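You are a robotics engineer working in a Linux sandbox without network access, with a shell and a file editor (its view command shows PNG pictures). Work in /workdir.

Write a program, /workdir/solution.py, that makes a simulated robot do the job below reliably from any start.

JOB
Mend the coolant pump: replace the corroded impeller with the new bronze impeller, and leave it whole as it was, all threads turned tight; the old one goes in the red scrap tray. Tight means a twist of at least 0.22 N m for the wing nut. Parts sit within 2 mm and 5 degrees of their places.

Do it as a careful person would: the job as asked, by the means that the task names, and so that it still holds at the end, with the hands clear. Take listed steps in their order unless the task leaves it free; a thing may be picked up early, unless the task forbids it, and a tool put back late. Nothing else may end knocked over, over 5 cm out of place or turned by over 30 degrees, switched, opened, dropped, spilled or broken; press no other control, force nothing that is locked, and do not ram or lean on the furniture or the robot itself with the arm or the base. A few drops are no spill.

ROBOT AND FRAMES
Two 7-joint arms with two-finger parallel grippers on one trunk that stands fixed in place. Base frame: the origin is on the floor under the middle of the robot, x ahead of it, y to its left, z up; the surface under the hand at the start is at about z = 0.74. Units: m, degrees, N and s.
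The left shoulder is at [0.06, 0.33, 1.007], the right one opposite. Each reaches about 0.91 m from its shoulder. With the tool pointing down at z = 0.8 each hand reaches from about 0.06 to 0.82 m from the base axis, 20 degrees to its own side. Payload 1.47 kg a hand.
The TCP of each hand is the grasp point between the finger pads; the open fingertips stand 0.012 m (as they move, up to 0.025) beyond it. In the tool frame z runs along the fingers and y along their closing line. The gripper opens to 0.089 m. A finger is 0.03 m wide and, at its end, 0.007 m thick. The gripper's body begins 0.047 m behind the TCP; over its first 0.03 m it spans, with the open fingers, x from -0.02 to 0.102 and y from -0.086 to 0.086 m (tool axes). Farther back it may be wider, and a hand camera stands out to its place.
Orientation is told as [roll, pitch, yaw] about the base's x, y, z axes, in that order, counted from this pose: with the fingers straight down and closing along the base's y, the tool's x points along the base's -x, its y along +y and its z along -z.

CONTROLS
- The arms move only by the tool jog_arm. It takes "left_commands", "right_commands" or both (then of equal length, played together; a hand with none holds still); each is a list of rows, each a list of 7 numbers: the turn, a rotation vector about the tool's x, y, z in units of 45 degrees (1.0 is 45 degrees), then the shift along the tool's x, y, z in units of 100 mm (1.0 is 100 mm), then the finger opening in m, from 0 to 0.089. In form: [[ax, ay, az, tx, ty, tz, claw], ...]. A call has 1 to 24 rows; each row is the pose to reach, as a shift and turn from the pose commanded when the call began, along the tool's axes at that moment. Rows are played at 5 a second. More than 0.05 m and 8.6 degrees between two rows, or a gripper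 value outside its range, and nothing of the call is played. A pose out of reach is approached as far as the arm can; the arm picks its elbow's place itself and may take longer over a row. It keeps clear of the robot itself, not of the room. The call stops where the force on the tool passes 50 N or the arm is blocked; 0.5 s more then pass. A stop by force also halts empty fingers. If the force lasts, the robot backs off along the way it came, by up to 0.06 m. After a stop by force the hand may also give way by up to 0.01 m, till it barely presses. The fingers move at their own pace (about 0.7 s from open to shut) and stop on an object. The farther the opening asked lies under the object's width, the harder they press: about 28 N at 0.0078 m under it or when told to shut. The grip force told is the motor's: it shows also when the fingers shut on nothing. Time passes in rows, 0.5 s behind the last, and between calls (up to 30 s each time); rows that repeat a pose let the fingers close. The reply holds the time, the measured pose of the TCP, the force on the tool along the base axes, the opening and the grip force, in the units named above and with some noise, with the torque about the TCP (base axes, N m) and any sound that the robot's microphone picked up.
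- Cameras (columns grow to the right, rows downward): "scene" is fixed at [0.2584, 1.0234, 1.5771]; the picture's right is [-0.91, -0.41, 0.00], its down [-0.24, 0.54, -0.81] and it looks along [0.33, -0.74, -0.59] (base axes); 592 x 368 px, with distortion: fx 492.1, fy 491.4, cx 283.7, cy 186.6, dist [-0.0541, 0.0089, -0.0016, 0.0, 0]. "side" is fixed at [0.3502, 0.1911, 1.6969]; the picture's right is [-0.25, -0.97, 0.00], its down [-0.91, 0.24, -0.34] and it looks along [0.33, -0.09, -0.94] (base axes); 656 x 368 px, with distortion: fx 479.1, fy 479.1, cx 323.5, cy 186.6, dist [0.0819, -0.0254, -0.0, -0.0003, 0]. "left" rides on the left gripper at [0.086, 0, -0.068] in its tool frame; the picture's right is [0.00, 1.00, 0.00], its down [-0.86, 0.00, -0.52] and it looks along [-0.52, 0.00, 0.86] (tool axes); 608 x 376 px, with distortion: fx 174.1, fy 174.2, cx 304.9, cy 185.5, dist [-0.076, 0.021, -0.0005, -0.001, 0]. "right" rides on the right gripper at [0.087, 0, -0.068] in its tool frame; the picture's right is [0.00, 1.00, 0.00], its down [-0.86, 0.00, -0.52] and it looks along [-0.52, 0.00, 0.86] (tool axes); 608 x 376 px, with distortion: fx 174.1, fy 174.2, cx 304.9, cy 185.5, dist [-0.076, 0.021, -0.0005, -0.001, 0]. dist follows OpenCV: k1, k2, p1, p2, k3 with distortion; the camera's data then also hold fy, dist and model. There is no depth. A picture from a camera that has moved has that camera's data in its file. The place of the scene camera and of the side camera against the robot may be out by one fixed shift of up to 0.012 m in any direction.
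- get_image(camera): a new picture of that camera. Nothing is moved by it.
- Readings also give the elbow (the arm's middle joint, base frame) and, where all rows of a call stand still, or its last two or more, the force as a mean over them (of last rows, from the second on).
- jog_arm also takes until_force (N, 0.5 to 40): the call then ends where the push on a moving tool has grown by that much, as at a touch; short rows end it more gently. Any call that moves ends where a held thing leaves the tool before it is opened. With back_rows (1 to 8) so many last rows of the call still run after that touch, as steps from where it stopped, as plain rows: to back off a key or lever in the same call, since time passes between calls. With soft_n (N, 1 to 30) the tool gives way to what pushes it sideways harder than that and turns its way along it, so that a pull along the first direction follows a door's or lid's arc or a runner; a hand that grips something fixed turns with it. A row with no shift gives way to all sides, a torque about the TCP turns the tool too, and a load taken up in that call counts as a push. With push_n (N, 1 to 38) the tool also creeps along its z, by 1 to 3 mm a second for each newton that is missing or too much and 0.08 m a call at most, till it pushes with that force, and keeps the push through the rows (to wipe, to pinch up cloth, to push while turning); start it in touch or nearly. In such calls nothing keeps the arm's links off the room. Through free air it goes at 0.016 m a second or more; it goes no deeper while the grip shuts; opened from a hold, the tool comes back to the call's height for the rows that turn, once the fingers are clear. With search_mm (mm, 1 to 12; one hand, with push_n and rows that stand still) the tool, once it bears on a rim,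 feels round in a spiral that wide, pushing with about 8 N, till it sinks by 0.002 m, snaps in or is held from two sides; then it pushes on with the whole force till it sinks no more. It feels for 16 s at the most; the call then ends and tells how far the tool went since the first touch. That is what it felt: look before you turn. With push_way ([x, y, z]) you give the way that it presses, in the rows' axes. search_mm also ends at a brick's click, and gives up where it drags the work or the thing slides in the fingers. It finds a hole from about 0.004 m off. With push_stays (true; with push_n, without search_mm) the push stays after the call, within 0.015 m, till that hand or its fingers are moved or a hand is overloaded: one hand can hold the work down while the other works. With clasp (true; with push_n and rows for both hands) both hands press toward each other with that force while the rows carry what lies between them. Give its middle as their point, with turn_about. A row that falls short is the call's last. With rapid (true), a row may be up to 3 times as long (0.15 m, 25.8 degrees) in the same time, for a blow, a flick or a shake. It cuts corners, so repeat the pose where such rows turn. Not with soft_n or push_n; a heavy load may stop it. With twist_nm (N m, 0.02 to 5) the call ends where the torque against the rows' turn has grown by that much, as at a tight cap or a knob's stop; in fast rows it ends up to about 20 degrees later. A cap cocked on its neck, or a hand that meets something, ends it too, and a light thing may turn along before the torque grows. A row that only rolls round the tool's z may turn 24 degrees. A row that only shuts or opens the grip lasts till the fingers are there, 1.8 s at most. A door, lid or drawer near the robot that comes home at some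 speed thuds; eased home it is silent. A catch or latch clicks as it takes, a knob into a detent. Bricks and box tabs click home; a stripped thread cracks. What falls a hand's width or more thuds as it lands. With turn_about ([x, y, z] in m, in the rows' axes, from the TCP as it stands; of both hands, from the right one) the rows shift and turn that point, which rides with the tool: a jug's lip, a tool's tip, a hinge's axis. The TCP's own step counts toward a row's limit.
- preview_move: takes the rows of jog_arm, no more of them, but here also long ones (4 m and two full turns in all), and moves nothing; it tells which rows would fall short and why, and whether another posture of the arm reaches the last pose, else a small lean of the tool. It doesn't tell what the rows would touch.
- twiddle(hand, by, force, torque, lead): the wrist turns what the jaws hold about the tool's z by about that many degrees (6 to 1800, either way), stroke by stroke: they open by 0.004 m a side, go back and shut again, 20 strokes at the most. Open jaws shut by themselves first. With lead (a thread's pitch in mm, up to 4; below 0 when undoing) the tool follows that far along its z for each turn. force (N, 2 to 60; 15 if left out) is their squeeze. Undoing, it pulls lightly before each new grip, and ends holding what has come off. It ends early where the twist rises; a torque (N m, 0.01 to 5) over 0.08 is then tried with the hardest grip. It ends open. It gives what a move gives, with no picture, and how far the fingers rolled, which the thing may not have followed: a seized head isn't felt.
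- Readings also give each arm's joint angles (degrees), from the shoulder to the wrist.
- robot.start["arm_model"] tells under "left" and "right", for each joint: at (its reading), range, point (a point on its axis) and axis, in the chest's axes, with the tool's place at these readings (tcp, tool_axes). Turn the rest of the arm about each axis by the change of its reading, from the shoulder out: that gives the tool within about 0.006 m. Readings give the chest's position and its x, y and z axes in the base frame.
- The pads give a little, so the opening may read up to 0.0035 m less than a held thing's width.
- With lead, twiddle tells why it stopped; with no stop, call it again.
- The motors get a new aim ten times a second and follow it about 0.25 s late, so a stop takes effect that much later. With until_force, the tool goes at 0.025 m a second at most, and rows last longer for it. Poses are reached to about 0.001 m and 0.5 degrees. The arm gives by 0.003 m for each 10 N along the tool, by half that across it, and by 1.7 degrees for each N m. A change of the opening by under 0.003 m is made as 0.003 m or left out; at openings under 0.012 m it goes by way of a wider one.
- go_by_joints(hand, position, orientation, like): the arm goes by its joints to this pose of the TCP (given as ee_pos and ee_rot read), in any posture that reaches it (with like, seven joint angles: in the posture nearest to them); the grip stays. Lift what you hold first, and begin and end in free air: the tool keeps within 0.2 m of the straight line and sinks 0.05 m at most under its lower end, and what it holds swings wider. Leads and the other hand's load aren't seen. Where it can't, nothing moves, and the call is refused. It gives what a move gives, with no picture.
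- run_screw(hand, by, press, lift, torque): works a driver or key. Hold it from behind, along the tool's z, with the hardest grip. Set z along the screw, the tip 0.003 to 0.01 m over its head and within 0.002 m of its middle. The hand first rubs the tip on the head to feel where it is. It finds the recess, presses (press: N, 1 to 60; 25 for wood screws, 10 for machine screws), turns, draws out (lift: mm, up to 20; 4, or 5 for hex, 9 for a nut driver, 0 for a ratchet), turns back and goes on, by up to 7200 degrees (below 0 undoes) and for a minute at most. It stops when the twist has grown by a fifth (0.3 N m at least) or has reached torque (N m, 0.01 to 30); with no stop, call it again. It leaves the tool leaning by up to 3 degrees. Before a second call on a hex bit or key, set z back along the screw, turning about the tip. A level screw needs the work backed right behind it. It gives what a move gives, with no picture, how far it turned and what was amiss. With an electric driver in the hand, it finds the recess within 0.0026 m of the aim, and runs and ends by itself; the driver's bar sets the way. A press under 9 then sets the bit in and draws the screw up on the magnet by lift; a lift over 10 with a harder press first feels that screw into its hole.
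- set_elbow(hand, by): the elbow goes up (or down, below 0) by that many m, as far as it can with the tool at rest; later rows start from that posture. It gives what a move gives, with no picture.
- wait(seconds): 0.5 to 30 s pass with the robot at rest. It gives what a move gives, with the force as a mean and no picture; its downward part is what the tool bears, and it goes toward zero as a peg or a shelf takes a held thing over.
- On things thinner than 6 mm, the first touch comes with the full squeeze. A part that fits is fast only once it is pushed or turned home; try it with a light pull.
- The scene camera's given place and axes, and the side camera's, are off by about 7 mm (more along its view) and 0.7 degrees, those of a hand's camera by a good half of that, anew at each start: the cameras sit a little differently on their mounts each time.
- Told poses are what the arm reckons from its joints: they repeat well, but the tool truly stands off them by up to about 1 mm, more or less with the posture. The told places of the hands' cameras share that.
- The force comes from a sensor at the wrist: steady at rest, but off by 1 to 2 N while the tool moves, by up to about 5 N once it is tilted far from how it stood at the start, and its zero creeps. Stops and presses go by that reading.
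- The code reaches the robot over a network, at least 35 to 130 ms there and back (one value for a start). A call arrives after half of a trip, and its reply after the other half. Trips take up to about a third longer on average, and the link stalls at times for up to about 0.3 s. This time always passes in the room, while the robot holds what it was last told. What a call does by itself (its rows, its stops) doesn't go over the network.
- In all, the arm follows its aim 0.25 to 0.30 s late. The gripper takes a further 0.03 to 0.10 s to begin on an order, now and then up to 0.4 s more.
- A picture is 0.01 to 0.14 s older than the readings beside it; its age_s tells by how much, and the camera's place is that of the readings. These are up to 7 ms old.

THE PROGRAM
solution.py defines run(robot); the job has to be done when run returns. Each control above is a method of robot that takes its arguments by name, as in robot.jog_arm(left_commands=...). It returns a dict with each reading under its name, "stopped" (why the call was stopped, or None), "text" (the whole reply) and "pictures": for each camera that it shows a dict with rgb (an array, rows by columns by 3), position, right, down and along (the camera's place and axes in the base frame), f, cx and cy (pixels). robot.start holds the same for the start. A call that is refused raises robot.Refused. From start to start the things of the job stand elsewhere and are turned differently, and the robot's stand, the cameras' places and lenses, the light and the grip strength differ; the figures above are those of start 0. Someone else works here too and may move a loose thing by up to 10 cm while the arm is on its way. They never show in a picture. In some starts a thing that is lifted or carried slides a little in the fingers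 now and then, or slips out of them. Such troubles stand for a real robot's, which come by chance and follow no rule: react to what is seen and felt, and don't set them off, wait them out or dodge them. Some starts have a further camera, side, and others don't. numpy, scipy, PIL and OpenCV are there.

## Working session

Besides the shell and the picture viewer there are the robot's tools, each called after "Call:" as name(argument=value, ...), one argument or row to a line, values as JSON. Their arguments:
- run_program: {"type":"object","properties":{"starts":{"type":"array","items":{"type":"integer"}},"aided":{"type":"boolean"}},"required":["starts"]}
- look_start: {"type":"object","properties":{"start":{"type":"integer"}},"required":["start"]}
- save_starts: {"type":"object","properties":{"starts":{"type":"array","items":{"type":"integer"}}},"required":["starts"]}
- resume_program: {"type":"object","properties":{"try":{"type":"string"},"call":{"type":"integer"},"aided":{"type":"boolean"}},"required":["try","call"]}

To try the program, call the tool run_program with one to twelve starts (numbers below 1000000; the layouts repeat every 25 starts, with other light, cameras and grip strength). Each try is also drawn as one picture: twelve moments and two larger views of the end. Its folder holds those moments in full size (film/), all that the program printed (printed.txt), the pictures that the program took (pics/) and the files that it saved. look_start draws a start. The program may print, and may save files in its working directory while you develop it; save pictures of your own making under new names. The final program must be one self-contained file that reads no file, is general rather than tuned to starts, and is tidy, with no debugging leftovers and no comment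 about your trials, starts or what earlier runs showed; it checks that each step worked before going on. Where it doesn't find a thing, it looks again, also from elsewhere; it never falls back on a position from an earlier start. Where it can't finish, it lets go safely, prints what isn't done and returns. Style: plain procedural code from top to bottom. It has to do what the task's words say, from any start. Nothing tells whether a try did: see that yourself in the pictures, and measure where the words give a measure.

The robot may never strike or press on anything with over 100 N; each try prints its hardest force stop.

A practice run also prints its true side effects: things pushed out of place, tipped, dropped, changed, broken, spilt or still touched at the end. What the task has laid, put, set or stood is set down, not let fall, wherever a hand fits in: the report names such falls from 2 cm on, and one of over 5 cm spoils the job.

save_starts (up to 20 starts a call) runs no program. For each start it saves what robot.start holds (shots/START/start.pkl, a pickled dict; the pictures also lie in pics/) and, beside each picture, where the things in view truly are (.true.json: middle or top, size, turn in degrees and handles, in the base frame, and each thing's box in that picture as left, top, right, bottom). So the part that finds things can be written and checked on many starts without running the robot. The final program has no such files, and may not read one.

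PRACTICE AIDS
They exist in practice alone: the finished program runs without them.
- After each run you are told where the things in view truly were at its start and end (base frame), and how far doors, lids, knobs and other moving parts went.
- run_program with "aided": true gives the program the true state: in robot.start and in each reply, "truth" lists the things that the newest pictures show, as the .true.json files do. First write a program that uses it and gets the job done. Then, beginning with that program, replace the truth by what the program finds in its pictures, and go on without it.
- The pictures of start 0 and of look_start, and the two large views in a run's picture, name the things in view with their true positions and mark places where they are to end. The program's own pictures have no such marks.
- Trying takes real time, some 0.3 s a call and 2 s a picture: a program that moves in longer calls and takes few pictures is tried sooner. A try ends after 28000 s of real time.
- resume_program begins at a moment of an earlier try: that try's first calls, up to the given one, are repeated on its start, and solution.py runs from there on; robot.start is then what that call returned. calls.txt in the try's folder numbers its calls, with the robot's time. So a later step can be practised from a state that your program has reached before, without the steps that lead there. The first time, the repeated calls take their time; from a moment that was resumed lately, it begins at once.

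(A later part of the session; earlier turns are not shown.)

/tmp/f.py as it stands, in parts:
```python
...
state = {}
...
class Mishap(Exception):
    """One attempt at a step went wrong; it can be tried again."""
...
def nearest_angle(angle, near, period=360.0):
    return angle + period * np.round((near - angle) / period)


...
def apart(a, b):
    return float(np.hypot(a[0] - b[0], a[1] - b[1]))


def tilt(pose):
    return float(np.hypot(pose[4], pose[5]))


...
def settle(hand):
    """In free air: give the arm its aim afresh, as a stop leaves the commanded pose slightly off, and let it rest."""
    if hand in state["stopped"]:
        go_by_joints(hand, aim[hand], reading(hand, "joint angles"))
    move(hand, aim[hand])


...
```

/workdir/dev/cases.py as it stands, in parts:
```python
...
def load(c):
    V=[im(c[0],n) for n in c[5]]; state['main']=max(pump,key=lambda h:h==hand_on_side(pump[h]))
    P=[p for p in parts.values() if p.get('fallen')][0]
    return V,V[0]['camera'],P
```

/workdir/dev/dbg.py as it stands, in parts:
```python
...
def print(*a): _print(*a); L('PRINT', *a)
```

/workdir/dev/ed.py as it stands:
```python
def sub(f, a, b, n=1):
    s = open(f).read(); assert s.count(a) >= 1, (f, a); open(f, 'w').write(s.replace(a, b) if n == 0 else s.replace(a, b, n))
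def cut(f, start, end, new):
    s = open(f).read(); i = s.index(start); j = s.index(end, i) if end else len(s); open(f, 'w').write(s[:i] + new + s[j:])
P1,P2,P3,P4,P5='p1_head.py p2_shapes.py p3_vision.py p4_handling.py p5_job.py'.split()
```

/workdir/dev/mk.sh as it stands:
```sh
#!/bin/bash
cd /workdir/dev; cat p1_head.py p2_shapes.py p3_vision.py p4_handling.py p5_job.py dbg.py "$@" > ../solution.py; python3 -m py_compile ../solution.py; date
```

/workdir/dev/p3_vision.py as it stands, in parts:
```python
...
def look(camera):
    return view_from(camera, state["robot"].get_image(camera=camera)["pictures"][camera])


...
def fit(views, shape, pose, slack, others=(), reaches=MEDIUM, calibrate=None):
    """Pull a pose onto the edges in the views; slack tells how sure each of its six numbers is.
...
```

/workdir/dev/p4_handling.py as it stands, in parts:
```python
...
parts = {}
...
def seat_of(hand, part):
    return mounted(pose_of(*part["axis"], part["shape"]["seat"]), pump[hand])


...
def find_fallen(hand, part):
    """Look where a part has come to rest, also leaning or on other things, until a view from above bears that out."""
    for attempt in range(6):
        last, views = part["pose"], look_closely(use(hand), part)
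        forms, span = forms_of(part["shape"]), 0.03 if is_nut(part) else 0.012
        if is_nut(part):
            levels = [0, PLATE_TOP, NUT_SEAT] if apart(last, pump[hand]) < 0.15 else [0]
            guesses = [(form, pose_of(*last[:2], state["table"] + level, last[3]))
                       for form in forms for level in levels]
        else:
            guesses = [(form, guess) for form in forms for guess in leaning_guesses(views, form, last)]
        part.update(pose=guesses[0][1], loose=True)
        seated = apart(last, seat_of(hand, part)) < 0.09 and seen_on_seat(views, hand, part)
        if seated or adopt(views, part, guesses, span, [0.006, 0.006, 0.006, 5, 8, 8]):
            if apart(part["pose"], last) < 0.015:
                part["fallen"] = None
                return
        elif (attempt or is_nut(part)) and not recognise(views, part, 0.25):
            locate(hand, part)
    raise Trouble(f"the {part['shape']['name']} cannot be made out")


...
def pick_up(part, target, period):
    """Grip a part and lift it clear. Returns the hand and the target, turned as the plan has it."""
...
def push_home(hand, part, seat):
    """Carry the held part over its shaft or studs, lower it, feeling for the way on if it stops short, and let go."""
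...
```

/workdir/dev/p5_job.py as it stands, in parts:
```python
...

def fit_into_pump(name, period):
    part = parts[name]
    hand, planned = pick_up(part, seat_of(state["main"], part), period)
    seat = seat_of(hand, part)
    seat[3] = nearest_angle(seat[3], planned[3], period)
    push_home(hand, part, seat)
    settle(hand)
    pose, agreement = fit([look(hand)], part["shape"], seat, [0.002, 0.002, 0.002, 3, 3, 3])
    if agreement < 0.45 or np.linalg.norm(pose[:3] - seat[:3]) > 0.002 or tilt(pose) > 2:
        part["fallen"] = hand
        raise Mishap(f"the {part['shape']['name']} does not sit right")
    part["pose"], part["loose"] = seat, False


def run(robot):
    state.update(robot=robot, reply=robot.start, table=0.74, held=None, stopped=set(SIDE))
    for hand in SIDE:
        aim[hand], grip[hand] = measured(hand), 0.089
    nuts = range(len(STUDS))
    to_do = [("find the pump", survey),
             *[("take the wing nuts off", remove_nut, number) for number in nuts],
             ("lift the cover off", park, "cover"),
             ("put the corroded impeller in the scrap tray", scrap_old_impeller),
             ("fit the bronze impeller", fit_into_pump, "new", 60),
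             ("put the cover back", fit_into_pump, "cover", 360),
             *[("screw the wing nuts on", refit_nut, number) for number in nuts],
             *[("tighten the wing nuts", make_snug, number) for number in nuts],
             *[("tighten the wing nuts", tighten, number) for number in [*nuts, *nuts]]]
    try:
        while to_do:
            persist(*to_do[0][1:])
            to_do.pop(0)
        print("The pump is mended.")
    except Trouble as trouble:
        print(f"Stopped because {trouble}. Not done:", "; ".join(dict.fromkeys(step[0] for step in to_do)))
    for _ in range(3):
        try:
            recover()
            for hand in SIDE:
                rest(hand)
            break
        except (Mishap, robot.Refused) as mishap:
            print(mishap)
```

Call:
run_program(
  starts=[136,137,138,139,140,141,142,143,144,145,146,147],
)

```text
start 136: the program ran to its end; ended at 963 s after 458 calls; force stops 0; side effects: none; picture: runs/042_start136/film.png
truly, at the start (base frame, m): bronze impeller middle [0.71, 0.232, 0.754], turned 53.0 degrees; pump cover middle [0.621, 0.08, 0.824], turned -90.0 degrees; wing nut middle [0.676, 0.08, 0.822], turned -90.0 degrees; wing nut middle [0.577, 0.137, 0.822], turned -90.0 degrees; wing nut middle [0.577, 0.023, 0.822], turned -90.0 degrees; corroded impeller middle [0.61, 0.08, 0.797], turned -90.0 degrees; scrap top [0.534, -0.203, 0.744], turned -105.0 degrees; red scrap tray middle [0.534, -0.203, 0.755], turned -105.0 degrees
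truly, at the end (base frame, m): bronze impeller middle [0.61, 0.08, 0.797], turned 30.0 degrees; pump cover middle [0.622, 0.08, 0.824], turned -90.0 degrees; wing nut middle [0.676, 0.08, 0.822], turned 150.0 degrees; wing nut middle [0.577, 0.137, 0.822], turned 20.0 degrees; wing nut middle [0.577, 0.023, 0.822], turned 172.0 degrees; corroded impeller middle [0.538, -0.204, 0.758], turned -125.0 degrees; scrap top [0.534, -0.203, 0.744], turned -105.0 degrees; red scrap tray middle [0.534, -0.203, 0.755], turned -105.0 degrees
The pump is mended.

start 137: the program ran to its end; ended at 934 s after 456 calls; force stops 0; side effects: none; picture: runs/042_start137/film.png
truly, at the start (base frame, m): bronze impeller middle [0.816, 0.27, 0.754], turned -81.0 degrees; pump cover middle [0.671, 0.08, 0.824], turned -90.0 degrees; wing nut middle [0.726, 0.08, 0.822], turned -90.0 degrees; wing nut middle [0.627, 0.137, 0.822], turned -90.0 degrees; wing nut middle [0.627, 0.023, 0.822], turned -90.0 degrees; corroded impeller middle [0.66, 0.08, 0.797], turned -90.0 degrees; scrap top [0.556, -0.115, 0.744], turned -61.0 degrees; red scrap tray middle [0.556, -0.115, 0.755], turned -61.0 degrees
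truly, at the end (base frame, m): bronze impeller middle [0.66, 0.08, 0.797], turned 150.0 degrees; pump cover middle [0.672, 0.081, 0.824], turned -90.0 degrees; wing nut middle [0.726, 0.08, 0.822], turned 150.0 degrees; wing nut middle [0.627, 0.137, 0.822], turned 85.0 degrees; wing nut middle [0.627, 0.023, 0.822], turned 175.0 degrees; corroded impeller middle [0.556, -0.114, 0.758], turned -119.0 degrees; scrap top [0.556, -0.115, 0.744], turned -61.0 degrees
The pump is mended.

start 138: the program ran to its end; ended at 953 s after 462 calls; force stops 0; side effects: none; picture: runs/042_start138/film.png
truly, at the start (base frame, m): bronze impeller middle [0.63, 0.234, 0.754], turned 111.0 degrees; pump cover middle [0.621, 0.03, 0.824], turned -90.0 degrees; wing nut middle [0.676, 0.03, 0.822], turned -90.0 degrees; wing nut middle [0.577, 0.087, 0.822], turned -90.0 degrees; wing nut middle [0.577, -0.027, 0.822], turned -90.0 degrees; corroded impeller middle [0.61, 0.03, 0.797], turned -90.0 degrees; scrap top [0.508, -0.192, 0.744], turned -84.0 degrees; red scrap tray middle [0.508, -0.192, 0.755], turned -84.0 degrees
truly, at the end (base frame, m): bronze impeller middle [0.61, 0.03, 0.797], turned 90.0 degrees; pump cover middle [0.622, 0.029, 0.824], turned -90.0 degrees; wing nut middle [0.676, 0.03, 0.822], turned 154.0 degrees; wing nut middle [0.577, 0.087, 0.822], turned 71.0 degrees; wing nut middle [0.577, -0.027, 0.822], turned 176.0 degrees; corroded impeller middle [0.509, -0.192, 0.758], turned -123.0 degrees; scrap top [0.508, -0.192, 0.744], turned -84.0 degrees; red scrap tray middle [0.508, -0.192, 0.755], turned -84.0 degrees
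The pump is mended.

start 139: the program ran to its end; ended at 921 s after 451 calls; force stops 0; side effects: none; picture: runs/042_start139/film.png
truly, at the start (base frame, m): bronze impeller middle [0.763, 0.21, 0.754], turned 147.0 degrees; pump cover middle [0.671, 0.03, 0.824], turned -90.0 degrees; wing nut middle [0.726, 0.03, 0.822], turned -90.0 degrees; wing nut middle [0.627, 0.087, 0.822], turned -90.0 degrees; wing nut middle [0.627, -0.027, 0.822], turned -90.0 degrees; corroded impeller middle [0.66, 0.03, 0.797], turned -90.0 degrees; scrap top [0.61, -0.188, 0.744], turned -83.0 degrees; red scrap tray middle [0.61, -0.188, 0.755], turned -83.0 degrees
truly, at the end (base frame, m): bronze impeller middle [0.66, 0.03, 0.797], turned 150.0 degrees; pump cover middle [0.671, 0.03, 0.824], turned -90.0 degrees; wing nut middle [0.726, 0.03, 0.822], turned 149.0 degrees; wing nut middle [0.627, 0.087, 0.822], turned 81.0 degrees; wing nut middle [0.627, -0.027, 0.822], turned 172.0 degrees; corroded impeller middle [0.614, -0.189, 0.758], turned -95.0 degrees; scrap top [0.61, -0.188, 0.744], turned -83.0 degrees
The pump is mended.

start 140: the program ran to its end; ended at 961 s after 462 calls; force stops 0; side effects: none; picture: runs/042_start140/film.png
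truly, at the start (base frame, m): bronze impeller middle [0.476, 0.366, 0.754], turned -99.0 degrees; pump cover middle [0.621, 0.13, 0.824], turned -90.0 degrees; wing nut middle [0.676, 0.13, 0.822], turned -90.0 degrees; wing nut middle [0.577, 0.187, 0.822], turned -90.0 degrees; wing nut middle [0.577, 0.073, 0.822], turned -90.0 degrees; corroded impeller middle [0.61, 0.13, 0.797], turned -90.0 degrees; scrap top [0.539, -0.156, 0.744], turned -75.0 degrees; red scrap tray middle [0.539, -0.156, 0.755], turned -75.0 degrees
truly, at the end (base frame, m): bronze impeller middle [0.61, 0.13, 0.797], turned -150.0 degrees; pump cover middle [0.621, 0.13, 0.824], turned -90.0 degrees; wing nut middle [0.676, 0.13, 0.822], turned 157.0 degrees; wing nut middle [0.577, 0.187, 0.822], turned 30.0 degrees; wing nut middle [0.577, 0.073, 0.822], turned 172.0 degrees; corroded impeller middle [0.538, -0.156, 0.758], turned -125.0 degrees; scrap top [0.539, -0.156, 0.744], turned -75.0 degrees; red scrap tray middle [0.539, -0.156, 0.755], turned -75.0 degrees
The pump is mended.

start 141: the program ran to its end; ended at 974 s after 459 calls; force stops 0; side effects: none; picture: runs/042_start141/film.png
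truly, at the start (base frame, m): bronze impeller middle [0.766, 0.278, 0.754], turned 38.0 degrees; pump cover middle [0.622, -0.02, 0.824], turned -90.0 degrees; wing nut middle [0.676, -0.02, 0.822], turned -90.0 degrees; wing nut middle [0.577, 0.037, 0.822], turned -90.0 degrees; wing nut middle [0.577, -0.077, 0.822], turned -90.0 degrees; corroded impeller middle [0.61, -0.02, 0.797], turned -90.0 degrees; scrap top [0.6, -0.287, 0.744], turned -121.0 degrees
truly, at the end (base frame, m): bronze impeller middle [0.61, -0.02, 0.797], turned 31.0 degrees; pump cover middle [0.621, -0.02, 0.824], turned -90.0 degrees; wing nut middle [0.676, -0.02, 0.822], turned 133.0 degrees; wing nut middle [0.577, 0.037, 0.822], turned 108.0 degrees; wing nut middle [0.577, -0.077, 0.822], turned -143.0 degrees; corroded impeller middle [0.602, -0.288, 0.758], turned -101.0 degrees; scrap top [0.6, -0.287, 0.744], turned -121.0 degrees; red scrap tray middle [0.6, -0.287, 0.755], turned -121.0 degrees
The pump is mended.

start 142: the program ran to its end; ended at 952 s after 454 calls; force stops 0; side effects: none; picture: runs/042_start142/film.png
truly, at the start (base frame, m): bronze impeller middle [0.596, 0.279, 0.754], turned -94.0 degrees; pump cover middle [0.621, 0.03, 0.824], turned -90.0 degrees; wing nut middle [0.676, 0.03, 0.822], turned -90.0 degrees; wing nut middle [0.577, 0.087, 0.822], turned -90.0 degrees; wing nut middle [0.577, -0.027, 0.822], turned -90.0 degrees; corroded impeller middle [0.61, 0.03, 0.797], turned -90.0 degrees; scrap top [0.527, -0.212, 0.744], turned -117.0 degrees; red scrap tray middle [0.527, -0.212, 0.755], turned -117.0 degrees
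truly, at the end (base frame, m): bronze impeller middle [0.61, 0.03, 0.797], turned -90.0 degrees; pump cover middle [0.622, 0.031, 0.824], turned -90.0 degrees; wing nut middle [0.676, 0.03, 0.822], turned 147.0 degrees; wing nut middle [0.577, 0.087, 0.822], turned 67.0 degrees; wing nut middle [0.577, -0.027, 0.822], turned 174.0 degrees; corroded impeller middle [0.532, -0.214, 0.758], turned -127.0 degrees; scrap top [0.527, -0.212, 0.744], turned -117.0 degrees; red scrap tray middle [0.527, -0.212, 0.755], turned -117.0 degrees
The pump is mended.

start 143: the program ran to its end; ended at 1016 s after 592 calls; force stops 0; side effects: none; picture: runs/042_start143/film.png
truly, at the start (base frame, m): bronze impeller middle [0.516, 0.033, 0.754], turned 150.0 degrees; pump cover middle [0.672, -0.07, 0.824], turned -90.0 degrees; wing nut middle [0.726, -0.07, 0.822], turned -90.0 degrees; wing nut middle [0.627, -0.013, 0.822], turned -90.0 degrees; wing nut middle [0.627, -0.127, 0.822], turned -90.0 degrees; corroded impeller middle [0.66, -0.07, 0.797], turned -90.0 degrees; scrap top [0.683, -0.389, 0.744], turned -76.0 degrees; red scrap tray middle [0.683, -0.389, 0.755], turned -76.0 degrees
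truly, at the end (base frame, m): bronze impeller middle [0.66, -0.07, 0.797], turned 150.0 degrees; pump cover middle [0.497, -0.309, 0.76], turned -110.0 degrees; wing nut middle [0.518, -0.108, 0.75], turned 175.0 degrees; wing nut middle [0.537, -0.193, 0.75], turned 163.0 degrees; wing nut middle [0.452, -0.056, 0.75], turned -176.0 degrees; corroded impeller middle [0.682, -0.388, 0.758], turned -107.0 degrees; scrap top [0.683, -0.389, 0.744], turned -76.0 degrees
the bronze impeller does not sit right; trying again
the bronze impeller does not sit right; trying again
the bronze impeller does not sit right; trying again
the bronze impeller does not sit right; trying again
the bronze impeller does not sit right; trying again
the bronze impeller does not go home; trying again
the bronze impeller does not sit right; trying again
the bronze impeller does not sit right; trying again
the bronze impeller does not go home; trying again
the bronze impeller does not sit right; trying again
the bronze impeller does not sit right; trying again
the bronze impeller does not sit right; trying again
Stopped because too many attempts went wrong. Not done: fit the bronze impeller; put the cover back; screw the wing nuts on; tighten the wing nuts

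start 144: the program ran to its end; ended at 931 s after 454 calls; force stops 0; side effects: none; picture: runs/042_start144/film.png
truly, at the start (base frame, m): bronze impeller middle [0.62, 0.199, 0.754], turned -10.0 degrees; pump cover middle [0.621, 0.03, 0.824], turned -90.0 degrees; wing nut middle [0.676, 0.03, 0.822], turned -90.0 degrees; wing nut middle [0.577, 0.087, 0.822], turned -90.0 degrees; wing nut middle [0.577, -0.027, 0.822], turned -90.0 degrees; corroded impeller middle [0.61, 0.03, 0.797], turned -90.0 degrees; scrap top [0.647, -0.266, 0.744], turned -100.0 degrees; red scrap tray middle [0.647, -0.266, 0.755], turned -100.0 degrees
truly, at the end (base frame, m): bronze impeller middle [0.61, 0.03, 0.797], turned -29.0 degrees; pump cover middle [0.622, 0.03, 0.824], turned -90.0 degrees; wing nut middle [0.676, 0.03, 0.822], turned 151.0 degrees; wing nut middle [0.577, 0.087, 0.822], turned 80.0 degrees; wing nut middle [0.577, -0.027, 0.822], turned -179.0 degrees; corroded impeller middle [0.648, -0.266, 0.758], turned -89.0 degrees; scrap top [0.647, -0.266, 0.744], turned -100.0 degrees
The pump is mended.

start 145: the program ran to its end; ended at 950 s after 454 calls; force stops 0; side effects: none; picture: runs/042_start145/film.png
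truly, at the start (base frame, m): bronze impeller middle [0.431, 0.208, 0.754], turned -109.0 degrees; pump cover middle [0.621, 0.08, 0.824], turned -90.0 degrees; wing nut middle [0.676, 0.08, 0.822], turned -90.0 degrees; wing nut middle [0.577, 0.137, 0.822], turned -90.0 degrees; wing nut middle [0.577, 0.023, 0.822], turned -90.0 degrees; corroded impeller middle [0.61, 0.08, 0.797], turned -90.0 degrees; scrap top [0.672, -0.222, 0.744], turned -92.0 degrees
truly, at the end (base frame, m): bronze impeller middle [0.61, 0.08, 0.797], turned -90.0 degrees; pump cover middle [0.621, 0.08, 0.824], turned -90.0 degrees; wing nut middle [0.676, 0.08, 0.822], turned 146.0 degrees; wing nut middle [0.577, 0.137, 0.822], turned 77.0 degrees; wing nut middle [0.577, 0.023, 0.822], turned 172.0 degrees; corroded impeller middle [0.674, -0.223, 0.758], turned -92.0 degrees; scrap top [0.672, -0.222, 0.744], turned -92.0 degrees
The pump is mended.

start 146: the program ran to its end; ended at 945 s after 471 calls; force stops 0; side effects: none; picture: runs/042_start146/film.png
truly, at the start (base frame, m): bronze impeller middle [0.474, 0.015, 0.754], turned -19.0 degrees; pump cover middle [0.622, -0.02, 0.824], turned -90.0 degrees; wing nut middle [0.676, -0.02, 0.822], turned -90.0 degrees; wing nut middle [0.577, 0.037, 0.822], turned -90.0 degrees; wing nut middle [0.577, -0.077, 0.822], turned -90.0 degrees; corroded impeller middle [0.61, -0.02, 0.797], turned -90.0 degrees; scrap top [0.61, -0.238, 0.744], turned -55.0 degrees; red scrap tray middle [0.61, -0.238, 0.755], turned -55.0 degrees
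truly, at the end (base frame, m): bronze impeller middle [0.61, -0.02, 0.797], turned -30.0 degrees; pump cover middle [0.622, -0.02, 0.824], turned -90.0 degrees; wing nut middle [0.676, -0.02, 0.822], turned -35.0 degrees; wing nut middle [0.577, 0.037, 0.822], turned 114.0 degrees; wing nut middle [0.577, -0.077, 0.822], turned -146.0 degrees; corroded impeller middle [0.61, -0.238, 0.758], turned -95.0 degrees; scrap top [0.61, -0.238, 0.744], turned -55.0 degrees; red scrap tray middle [0.61, -0.238, 0.755], turned -55.0 degrees
the wing nut slipped out of the fingers; trying again
The pump is mended.

start 147: the program ran to its end; ended at 941 s after 474 calls; force stops 0; side effects: none; picture: runs/042_start147/film.png
truly, at the start (base frame, m): bronze impeller middle [0.614, 0.125, 0.754], turned -105.0 degrees; pump cover middle [0.672, -0.07, 0.824], turned -90.0 degrees; wing nut middle [0.726, -0.07, 0.822], turned -90.0 degrees; wing nut middle [0.627, -0.013, 0.822], turned -90.0 degrees; wing nut middle [0.627, -0.127, 0.822], turned -90.0 degrees; corroded impeller middle [0.66, -0.07, 0.797], turned -90.0 degrees; scrap top [0.671, -0.372, 0.744], turned -101.0 degrees; red scrap tray middle [0.671, -0.372, 0.755], turned -101.0 degrees
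truly, at the end (base frame, m): bronze impeller middle [0.66, -0.07, 0.797], turned -150.0 degrees; pump cover middle [0.672, -0.07, 0.824], turned -90.0 degrees; wing nut middle [0.726, -0.07, 0.822], turned -11.0 degrees; wing nut middle [0.627, -0.013, 0.822], turned 117.0 degrees; wing nut middle [0.627, -0.127, 0.822], turned -155.0 degrees; corroded impeller middle [0.674, -0.373, 0.758], turned -101.0 degrees; scrap top [0.671, -0.372, 0.744], turned -101.0 degrees
The pump is mended.
```

```bash
cd /workdir/runs; grep -E "fit pump|lower True" 042_start143/log.txt | head -8| cut -c1-220;  sed -n '/STEP fit_into_pump/,$p' 042_start143/log.txt | head -48 | cut -c1-190
```

```text
   7.1 #3      fit pump [657.7 -75.6 737.5|0.9 -0.5 0.0] d [ 1.7 -1.6 -2.5] q 0.92 
  24.7 #13      fit pump [660.5 -69.4 739.2|0.0 -0.3 -0.0] d [2.8 6.2 1.7] q 0.85 [ 0.0011  0.0011  0.0008  0.0065  0.0052 -0.0015]
  29.8 #15   lower True sank 9.7 l [660.5 -69.5 845.5|-3.5 -2.2 -3.5] F [-0.2, 0.6, 0.4] T [-0.02, 0.0, 0.0] o 0.03 0.2
  30.7 #16      fit pump [660.4 -69.3 740.6|-0.0 -0.2 -0.1] d [-0.1  0.1 -0. ] q 0.86 [ 0.0012  0.0019 -0.0005  0.0065  0.0043  0.0001]
  49.0 #27      fit pump [658.9 -69.8 738.6|0.6 -0.1 -0.0] d [1.2 5.8 1.2] q 0.86 [ 0.0034 -0.0003  0.0004  0.003   0.0078  0.0037]
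  53.6 #29   lower True sank 10.4 r [658.2 -69.7 844.2|-6.5 0.1 0.1] F [-0.1, 0.0, 0.6] T [0.01, 0.0, 0.0] o 0.03 0.0
  54.6 #30      fit pump [658.9 -69.8 740.2|0.6 -0.1 -0.0] d [ 0.   0.1 -0. ] q 0.86 [ 0.0034  0.0005 -0.001   0.0029  0.0078  0.0038]
 167.1 #66   lower True sank 10.3 r [515.7 -107.4 742.4|-8.4 0.0 -2.0] F [-0.1, 0.1, 0.5] T [0.01, -0.02, 0.01] o 0.016 28.2
 456.1 #185 STEP fit_into_pump
 456.1 #185   plan bronze impeller [513.9 31.2 740.2|0.3 0.0 0.1] ('right', '[513.9 31.2 756.2|-21.5 0.0 0.1]', '[658.9 -69.8 799.2|-21.2 0.0 0.0]') cpu 0.2
 463.1 #190    look 15 right
 463.1 #190      fit bronze impeller [513.1 32.5 739.2|0.2 -0.1 0.2] d [ 1.3 -0.7 -1. ] q 0.88 
 463.1 #190   located bronze impeller True [513.1 32.5 739.2|0.2 -0.1 0.2] 
 467.2 #193   fingers 0.000 r [513.1 32.5 755.3|-21.5 0.0 0.0] F [-0.7, 0.0, 0.0] T [0.14, -0.15, 0.0] o 0.0236 27.7
 475.1 #200    look 16 right
 475.1 #200      fit bronze impeller [658.5 -69.7 819.6|1.5 0.5 -0.6] d [-0.5 -0.   0.6] q 0.80 
 475.1 #200      fit bronze impeller [658.5 -69.7 819.6|1.5 0.5 -0.6] d [-0.5 -0.1  5.6] q 0.81 
 475.1 #200      fit bronze impeller [658.4 -69.7 819.5|1.4 0.5 -0.4] d [-0.5 -0.  10.5] q 0.81 
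 475.1 #200   grip [0.1 -0.0 -16.1|21.7 -0.1 0.2] -> [0.1 -0.0 -16.1|21.7 -0.1 0.2] 
 481.2 #202   lower True sank 29.1 r [658.4 -69.3 803.2|-21.0 0.1 -0.4] F [-0.9, 0.4, -2.7] T [0.01, -0.08, 0.01] o 0.0236 27.9
 481.2 #203    !! jog_arm ['the right tool went since the first touch: [-0.0005, -0.0005, -0.0004]', 'stopped in row 2 (right hand): it sank and bears again, or is held from two sides; the c
 490.1 #204   fingers 0.045 r [658.1 -69.3 797.9|-20.8 0.4 -0.9] F [-0.6, 0.0, -0.1] T [0.01, -0.1, 0.0] o 0.0452 0.0
 491.1 #205   released bronze impeller [658.4 -69.2 781.7|0.9 0.4 -0.7] 
 492.9 #208    look 17 right
 492.9 #208      fit bronze impeller [658.3 -70.6 781.1|-0.9 -0.0 0.3] d [-0.6 -0.9 -2.1] q 0.76 
 492.9 #208 PRINT the bronze impeller does not sit right; trying again
 492.9 #208 RECOVER [0.03, 0.0452] []
 494.1 #209   fingers 0.057 r [657.8 -69.6 830.6|-20.8 0.4 -0.9] F [-0.5, -0.2, -0.1] T [0.04, -0.08, 0.0] o 0.0574 0.1
 498.2 #214    look 18 right
 501.3 #217    look 19 right
 504.2 #220    look 20 right
 504.2 #220      fit bronze impeller [657.9 -70.3 782.0|-0.3 0.1 0.2] d [-1.  -0.5 -1.2] q 0.83 
 504.2 #220      fit bronze impeller [657.9 -70.3 782.0|-0.3 0.1 0.2] d [-1.  -0.5 -5. ] q 0.83 
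 504.2 #220      fit bronze impeller [658.5 -70.2 788.3|12.6 -2.5 -0.9] d [-0.4 -0.5 -2.4] q 0.30 
 504.2 #220      fit bronze impeller [658.8 -70.1 792.5|19.2 -0.8 -0.1] d [-0.1 -0.4 -1.9] q 0.21 
 504.2 #220      fit bronze impeller [658.6 -70.1 799.0|-22.7 -1.6 0.1] d [-0.3 -0.3  0.8] q 0.22 
 504.2 #220      fit bronze impeller [658.4 -70.0 800.1|-22.0 -0.4 -0.7] d [-0.5 -0.3 -1.9] q 0.25 
 504.2 #220      fit bronze impeller [658.5 -70.1 806.2|-6.2 -0.2 -1.2] d [-0.4 -0.3  0.5] q 0.20 
 504.2 #220   FOUND bronze impeller [657.9 -70.3 782.0|-0.3 0.1 0.2] False 
 504.2 #220   plan bronze impeller [657.9 -70.3 782.0|-0.3 0.1 0.2] ('right', '[657.9 -70.3 798.0|-26.5 0.1 0.2]', '[658.9 -69.8 799.2|-25.7 0.0 0.0]') cpu 0.1
 514.5 #226   fingers 0.000 r [657.9 -69.4 797.8|-26.5 0.2 0.1] F [0.4, 2.2, 0.0] T [0.04, -0.1, 0.01] o 0.0239 28.2
 523.8 #233    look 21 right
 523.8 #233      fit bronze impeller [657.4 -69.7 820.1|0.9 0.4 -0.0] d [-1.1 -0.   0.5] q 0.79 
 523.8 #233      fit bronze impeller [657.4 -69.7 820.1|0.8 0.4 0.1] d [-1.1 -0.   5.5] q 0.78 
 523.8 #233      fit bronze impeller [657.8 -71.1 810.6|0.3 0.8 8.5] d [-0.6 -1.4  1. ] q 0.46 
 523.8 #233   grip [0.4 -0.0 -15.8|26.2 -0.1 -0.0] -> [0.4 -0.0 -15.8|26.2 -0.1 -0.0] 
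 531.7 #236   lower True sank 34.2 r [658.3 -69.6 797.8|-25.9 0.1 0.2] F [-0.9, 0.2, -1.6] T [-0.01, -0.14, 0.01] o 0.0239 27.8
 532.8 #237   fingers 0.045 r [658.4 -69.6 797.9|-25.9 0.1 0.2] F [-0.8, 0.1, 0.1] T [0.0, -0.14, 0.01] o 0.0445 0.1
 534.5 #238   released bronze impeller [658.6 -69.7 782.0|0.3 -0.0 0.2] 
 537.2 #241    look 22 right
 537.2 #241      fit bronze impeller [658.5 -70.5 781.0|-0.8 -0.2 0.6] d [-0.4 -0.8 -2.2] q 0.80 
 537.2 #241 PRINT the bronze impeller does not sit right; trying again
 537.2 #241 RECOVER [0.03, 0.0445] []
 538.4 #242   fingers 0.056 r [658.3 -70.1 830.5|-25.9 0.1 0.2] F [-0.8, -0.1, 0.0] T [0.03, -0.13, 0.01] o 0.0562 0.0
 542.2 #247    look 23 right
 545.2 #250    look 24 right
```

```bash
cd /workdir/runs; for d in 04[012]_start*; do echo -n "$d "; grep -A3 -E "released (bronze impeller|cover) \[6" $d/log.txt | grep "  fit " | sed -E 's/.*fit ([a-z]+).*\|[^ ]+ (.*)\] d (.*)/\1 \2 \3/' | head -3 | tr '\n' ';'; echo; done
```

```text
040_start112 bronze 0.0 -0.1 [0.2 0.3 0.1] q 0.90 ;cover 0.1 -0.2 [ 0.4 -0.3 -0. ] q 0.85 ;
040_start113 bronze -0.2 0.4 [ 1.   0.3 -0.5] q 0.82 ;cover 0.1 -0.0 [-0.3 -0.1 -0.1] q 0.86 ;
040_start114 bronze -0.1 0.3 [0.7 0.5 0.1] q 0.84 ;cover -0.3 -0.1 [-0.1 -0.1  0.3] q 0.85 ;
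040_start115 bronze 0.1 0.4 [ 0.  -0.8 -0.2] q 0.84 ;cover -0.1 0.1 [-0.5  0.2 -0.3] q 0.87 ;
040_start116 bronze -0.0 -0.0 [0.4 0.  0.2] q 0.80 ;cover -0.0 -0.3 [ 0.2 -0.  -0.3] q 0.81 ;
040_start117 bronze 0.2 0.0 [0.3 0.5 0.4] q 0.81 ;cover 0.0 -0.0 [0.  0.3 0.3] q 0.82 ;
040_start118 bronze -0.2 0.6 [0.5 0.4 0. ] q 0.76 ;cover -0.2 0.1 [-0.2  0.2  0. ] q 0.84 ;
040_start119 bronze -0.2 -0.2 [ 0.8  0.  -0. ] q 0.79 ;cover -0.0 -0.1 [-0.1 -0.4  0. ] q 0.73 ;
040_start120 bronze -0.1 0.3 [ 0.8  0.4 -0.3] q 0.78 ;cover -0.2 0.0 [-0.3 -0.2 -0. ] q 0.81 ;
040_start121 bronze 0.0 -0.2 [ 0.6 -0.4  0.1] q 0.76 ;cover 0.2 -0.1 [0.1 0.3 0.1] q 0.83 ;
040_start122 bronze 0.2 0.2 [ 0.6 -1.  -0.6] q 0.84 ;cover 0.0 -0.1 [ 0.3 -0.3  0.1] q 0.85 ;
040_start123 bronze -0.0 0.1 [-0.1 -0.8 -0.4] q 0.84 ;cover 0.0 -0.1 [ 0.5  0.5 -0.2] q 0.86 ;
041_start124 bronze 0.2 -0.6 [ 0.8  0.7 -0.1] q 0.71 ;cover -0.0 -0.1 [-0.1  0.3  0. ] q 0.76 ;
041_start125 bronze -0.2 -0.2 [ 0.3  0.4 -0.4] q 0.83 ;cover 0.0 -0.1 [-0.  -0.3 -0.2] q 0.81 ;
041_start126 bronze -0.3 0.2 [ 0.4  0.2 -0.1] q 0.79 ;cover -0.2 -0.3 [ 0.3 -0.1 -0.4] q 0.78 ;
041_start127 bronze 0.1 -0.3 [ 0.7  0.9 -0.7] q 0.82 ;cover -0.0 -0.1 [-0.3  0.8  0.1] q 0.87 ;
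041_start128 bronze -0.3 0.4 [ 0.2 -0.7 -0.1] q 0.78 ;cover 0.1 -0.0 [-0.4  0.5  0.3] q 0.78 ;
041_start129 bronze -0.2 -0.4 [ 0.4 -0.5  0.1] q 0.83 ;cover -0.2 -0.3 [ 0.4 -0.9 -0.2] q 0.81 ;
041_start130 bronze 0.0 -0.2 [0.2 0.6 0. ] q 0.75 ;cover 0.0 -0.1 [-0.2  0.3 -0.3] q 0.85 ;
041_start131 bronze 0.1 -0.1 [ 0.3 -0.7 -0.1] q 0.88 ;cover -0.0 -0.2 [ 0.4 -0.2 -0.1] q 0.86 ;
041_start132 bronze -0.0 -0.4 [ 0.7  0.1 -0.4] q 0.73 ;cover 0.3 -0.1 [ 0.3 -0.9 -0.2] q 0.72 ;
041_start133 bronze -0.3 0.2 [0.7 0.  0. ] q 0.78 ;cover -0.1 -0.2 [0.4 0.2 0. ] q 0.83 ;
041_start134 bronze -0.2 -0.0 [0.3 0.1 0. ] q 0.86 ;cover 0.1 -0.2 [-0.2 -0.3 -0.1] q 0.81 ;
041_start135 bronze -0.2 0.3 [ 0.4 -0.2  0.2] q 0.80 ;cover -0.1 -0.1 [ 0.2 -0.4  0. ] q 0.88 ;
042_start136 bronze -0.2 0.2 [ 0.5 -0.  -0.3] q 0.85 ;cover 0.1 -0.0 [0.4 0.3 0. ] q 0.84 ;
042_start137 bronze 0.1 -0.5 [ 0.   0.5 -0.1] q 0.86 ;cover 0.0 -0.2 [-0.1  0.3 -0. ] q 0.84 ;
042_start138 bronze -0.3 0.0 [ 1.   0.1 -0.2] q 0.78 ;cover -0.1 -0.2 [-0.1 -0.8  0.1] q 0.80 ;
042_start139 bronze -0.1 0.2 [ 0.8  0.4 -0.3] q 0.80 ;cover -0.0 -0.1 [-0.2  0.2 -0. ] q 0.82 ;
042_start140 bronze 0.0 -0.2 [0.5 0.7 0. ] q 0.79 ;cover -0.1 0.1 [ 0.3 -0.1  0.1] q 0.77 ;
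042_start141 bronze -0.2 -0.1 [0.2 0.2 0.3] q 0.83 ;cover -0.0 -0.0 [-0.1 -0.8 -0.2] q 0.85 ;
042_start142 bronze -0.5 -0.4 [0.6 0.4 0.1] q 0.72 ;cover -0.1 -0.1 [-0.2  0.2  0.3] q 0.72 ;
042_start143 bronze -0.0 0.3 [-0.6 -0.9 -2.1] q 0.76 ;bronze -0.2 0.6 [-0.4 -0.8 -2.2] q 0.80 ;bronze -0.0 0.2 [-0.4 -0.5 -2. ] q 0.76 ;
042_start144 bronze -0.0 0.3 [ 0.4  0.1 -0. ] q 0.77 ;cover -0.2 0.1 [ 0.5  0.1 -0.1] q 0.80 ;
042_start145 bronze -0.2 -0.4 [ 0.8  0.7 -0. ] q 0.76 ;cover -0.0 -0.1 [ 0.2 -0.1 -0.2] q 0.83 ;
042_start146 bronze -0.1 0.4 [ 0.5 -0.3 -0.4] q 0.84 ;cover -0.2 -0.0 [-0.1 -0.6 -0.2] q 0.81 ;
042_start147 bronze -0.2 -0.1 [ 0.4 -0.7  0. ] q 0.80 ;cover -0.3 -0.1 [ 0.4 -0.6  0. ] q 0.81 ;
```

```bash
cd /workdir/runs; python3 - <<'EOF'
import glob,re,pickle,numpy as np
res={'wing nut':[], 'cover':[], 'bronze impeller':[]}; tab=[]; qs={}; fitsd=[]
for d in sorted(glob.glob('04[012]_start*')):
    L=open(d+'/log.txt').read().split('\n')
    st=pickle.load(open(sorted(glob.glob(d+'/st_*.pkl'),key=lambda s:int(re.findall(r'st_(\d+)',s)[0]))[-1],'rb'))
    hand=None
    for l in L:
        m=re.search(r'fingers [\d.]+ (l|r) ',l)
        if m: hand={'l':'left','r':'right'}[m.group(1)]
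        m=re.search(r'released (.*) \[([-\d.]+) ([-\d.]+) ([-\d.]+)\|',l)
        if m and m.group(1) in res:
            z=float(m.group(4))
            if z>770:
                seat={'wing nut':79.5,'cover':64,'bronze impeller':43}[m.group(1)]+st['pump'][hand][2]*1000
                res[m.group(1)].append((round(z-seat,1),d))
        m=re.search(r' fit ([a-z ]+) \[.*q ([\d.]+)',l)
    tab.append([round(st['pump'][h][2]*1000,1) for h in ('left','right')])
for k,v in res.items():
    v.sort(); a=np.array([x[0] for x in v]); print(k,len(a),a.mean().round(2),a.std().round(2),v[:3],v[-4:])
print(np.min(tab),np.max(tab))
EOF
grep -c "since the first touch" 04[012]_start*/log.txt | tr '\n' ' ' | sed 's/_start//g; s/\/log.txt//g'
```

```text
wing nut 105 -0.24 0.28 [(np.float64(-1.1), '041_start132'), (np.float64(-1.0), '041_start125'), (np.float64(-1.0), '041_start131')] [(np.float64(0.2), '042_start146'), (np.float64(0.3), '040_start116'), (np.float64(0.3), '041_start134'), (np.float64(0.3), '042_start137')]
cover 35 -0.13 0.81 [(np.float64(-3.3), '042_start141'), (np.float64(-1.1), '041_start135'), (np.float64(-1.0), '041_start130')] [(np.float64(0.6), '040_start119'), (np.float64(0.6), '042_start140'), (np.float64(1.1), '042_start138'), (np.float64(2.4), '040_start115')]
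bronze impeller 45 0.06 0.87 [(np.float64(-2.1), '042_start143'), (np.float64(-1.8), '042_start143'), (np.float64(-1.6), '042_start143')] [(np.float64(0.9), '042_start142'), (np.float64(1.3), '040_start123'), (np.float64(1.4), '040_start114'), (np.float64(1.6), '042_start143')]
739.1 741.6
040112:0 040113:0 040114:0 040115:1 040116:1 040117:0 040118:0 040119:0 040120:0 040121:2 040122:0 040123:1 041124:0 041125:2 041126:0 041127:0 041128:1 041129:1 041130:3 041131:2 041132:2 041133:1 041134:0 041135:1 042136:1 042137:0 042138:2 042139:0 042140:2 042141:3 042142:0 042143:1 042144:0 042145:0 042146:0 042147:0 
```

```bash
cd /workdir/dev; python3 - <<'EOF'
exec(open('ed.py').read())
cut(P5, 'def fit_into_pump(name, period):', 'def run(robot):', '''def fit_into_pump(name, period):
    def seated(pose):
        return apart(pose, seat) < 0.002 and pose[2] < seat[2] + 0.002 and tilt(pose) < 2

    part = parts[name]
    hand, planned = pick_up(part, seat_of(state["main"], part), period)
    seat = seat_of(hand, part)
    seat[3] = nearest_angle(seat[3], planned[3], period)
    push_home(hand, part, seat)
    settle(hand)
    pose, agreement = fit([look(hand)], part["shape"], seat, [0.002, 0.002, 0.002, 3, 3, 3])
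    if agreement < 0.45 or not seated(pose):
        find_fallen(hand, part)
        if part["loose"] or not seated(part["pose"]):
            raise Mishap(f"the {part['shape']['name']} does not sit right")
    part["pose"], part["loose"] = seat, False


''')
EOF
cd ../runs; for d in 04[012]_start*; do grep -A2 "since the first touch" $d/log.txt | grep released | awk '{print $4,$5}' | sed 's/\[.*//' ; done | sort | uniq -c; grep -h "since the first touch" 04[012]_start*/log.txt | sed -E 's/.*first touch: (\[[^]]*\]).*hand\): (.{30}).*/\1 \2/' | sort -k4 | head -40
```

```text
      3 bronze impeller
      5 cover 
     19 wing nut
[-0.0001, -0.0004, -0.0044] it sank and bears again, or is
[-0.0001, -0.0006, -0.0045] it sank and bears again, or is
[-0.0002, -0.0004, -0.0004] it sank and bears again, or is
[-0.0002, 0.0006, -0.0043] it sank and bears again, or is
[-0.0002, 0.0006, -0.0044] it sank and bears again, or is
[-0.0004, -0.0001, -0.0002] it sank and bears again, or is
[-0.0004, -0.0002, -0.0194] it sank and bears again, or is
[-0.0004, -0.0003, -0.0001] it sank and bears again, or is
[-0.0004, -0.0003, -0.0003] it sank and bears again, or is
[-0.0004, -0.0008, -0.0007] it sank and bears again, or is
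[-0.0004, 0.0, -0.0001] it sank and bears again, or is
[-0.0004, 0.0001, -0.0002] it sank and bears again, or is
[-0.0005, -0.0005, -0.0004] it sank and bears again, or is
[-0.0007, -0.0005, -0.0046] it sank and bears again, or is
[-0.0007, 0.0003, -0.0045] it sank and bears again, or is
[-0.0007, 0.0004, -0.0047] it sank and bears again, or is
[-0.0008, 0.0001, -0.0004] it sank and bears again, or is
[-0.0008, 0.0003, 0.0] it sank and bears again, or is
[-0.0012, -0.0002, -0.0044] it sank and bears again, or is
[-0.0013, -0.0005, -0.0046] it sank and bears again, or is
[0.0, -0.0003, -0.0005] it sank and bears again, or is
[0.0001, -0.0007, -0.001] it sank and bears again, or is
[0.0001, 0.0, -0.0047] it sank and bears again, or is
[0.0003, 0.0007, -0.0045] it sank and bears again, or is
[0.0009, -0.0009, -0.0148] it sank and bears again, or is
 531.8 #261    !! jog_arm ['the left tool went since the first touch: [-0.0003, -0.0001, -0.0025]']
 516.2 #234    !! jog_arm ['the right tool went since the first touch: [0.0014, -0.0016, -0.0033]']
```

```bash
cd /workdir/dev; python3 - <<'EOF'
exec(open('ed.py').read())
sub(P4, '''until a view from above bears that out."""
    for attempt in range(6):''', '''until a view from above bears that out."""
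    part["fallen"] = hand
    for attempt in range(6):''')
EOF
./mk.sh; mkdir -p bak8; cp p?_*.py bak8
```

```text
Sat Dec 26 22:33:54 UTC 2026
```

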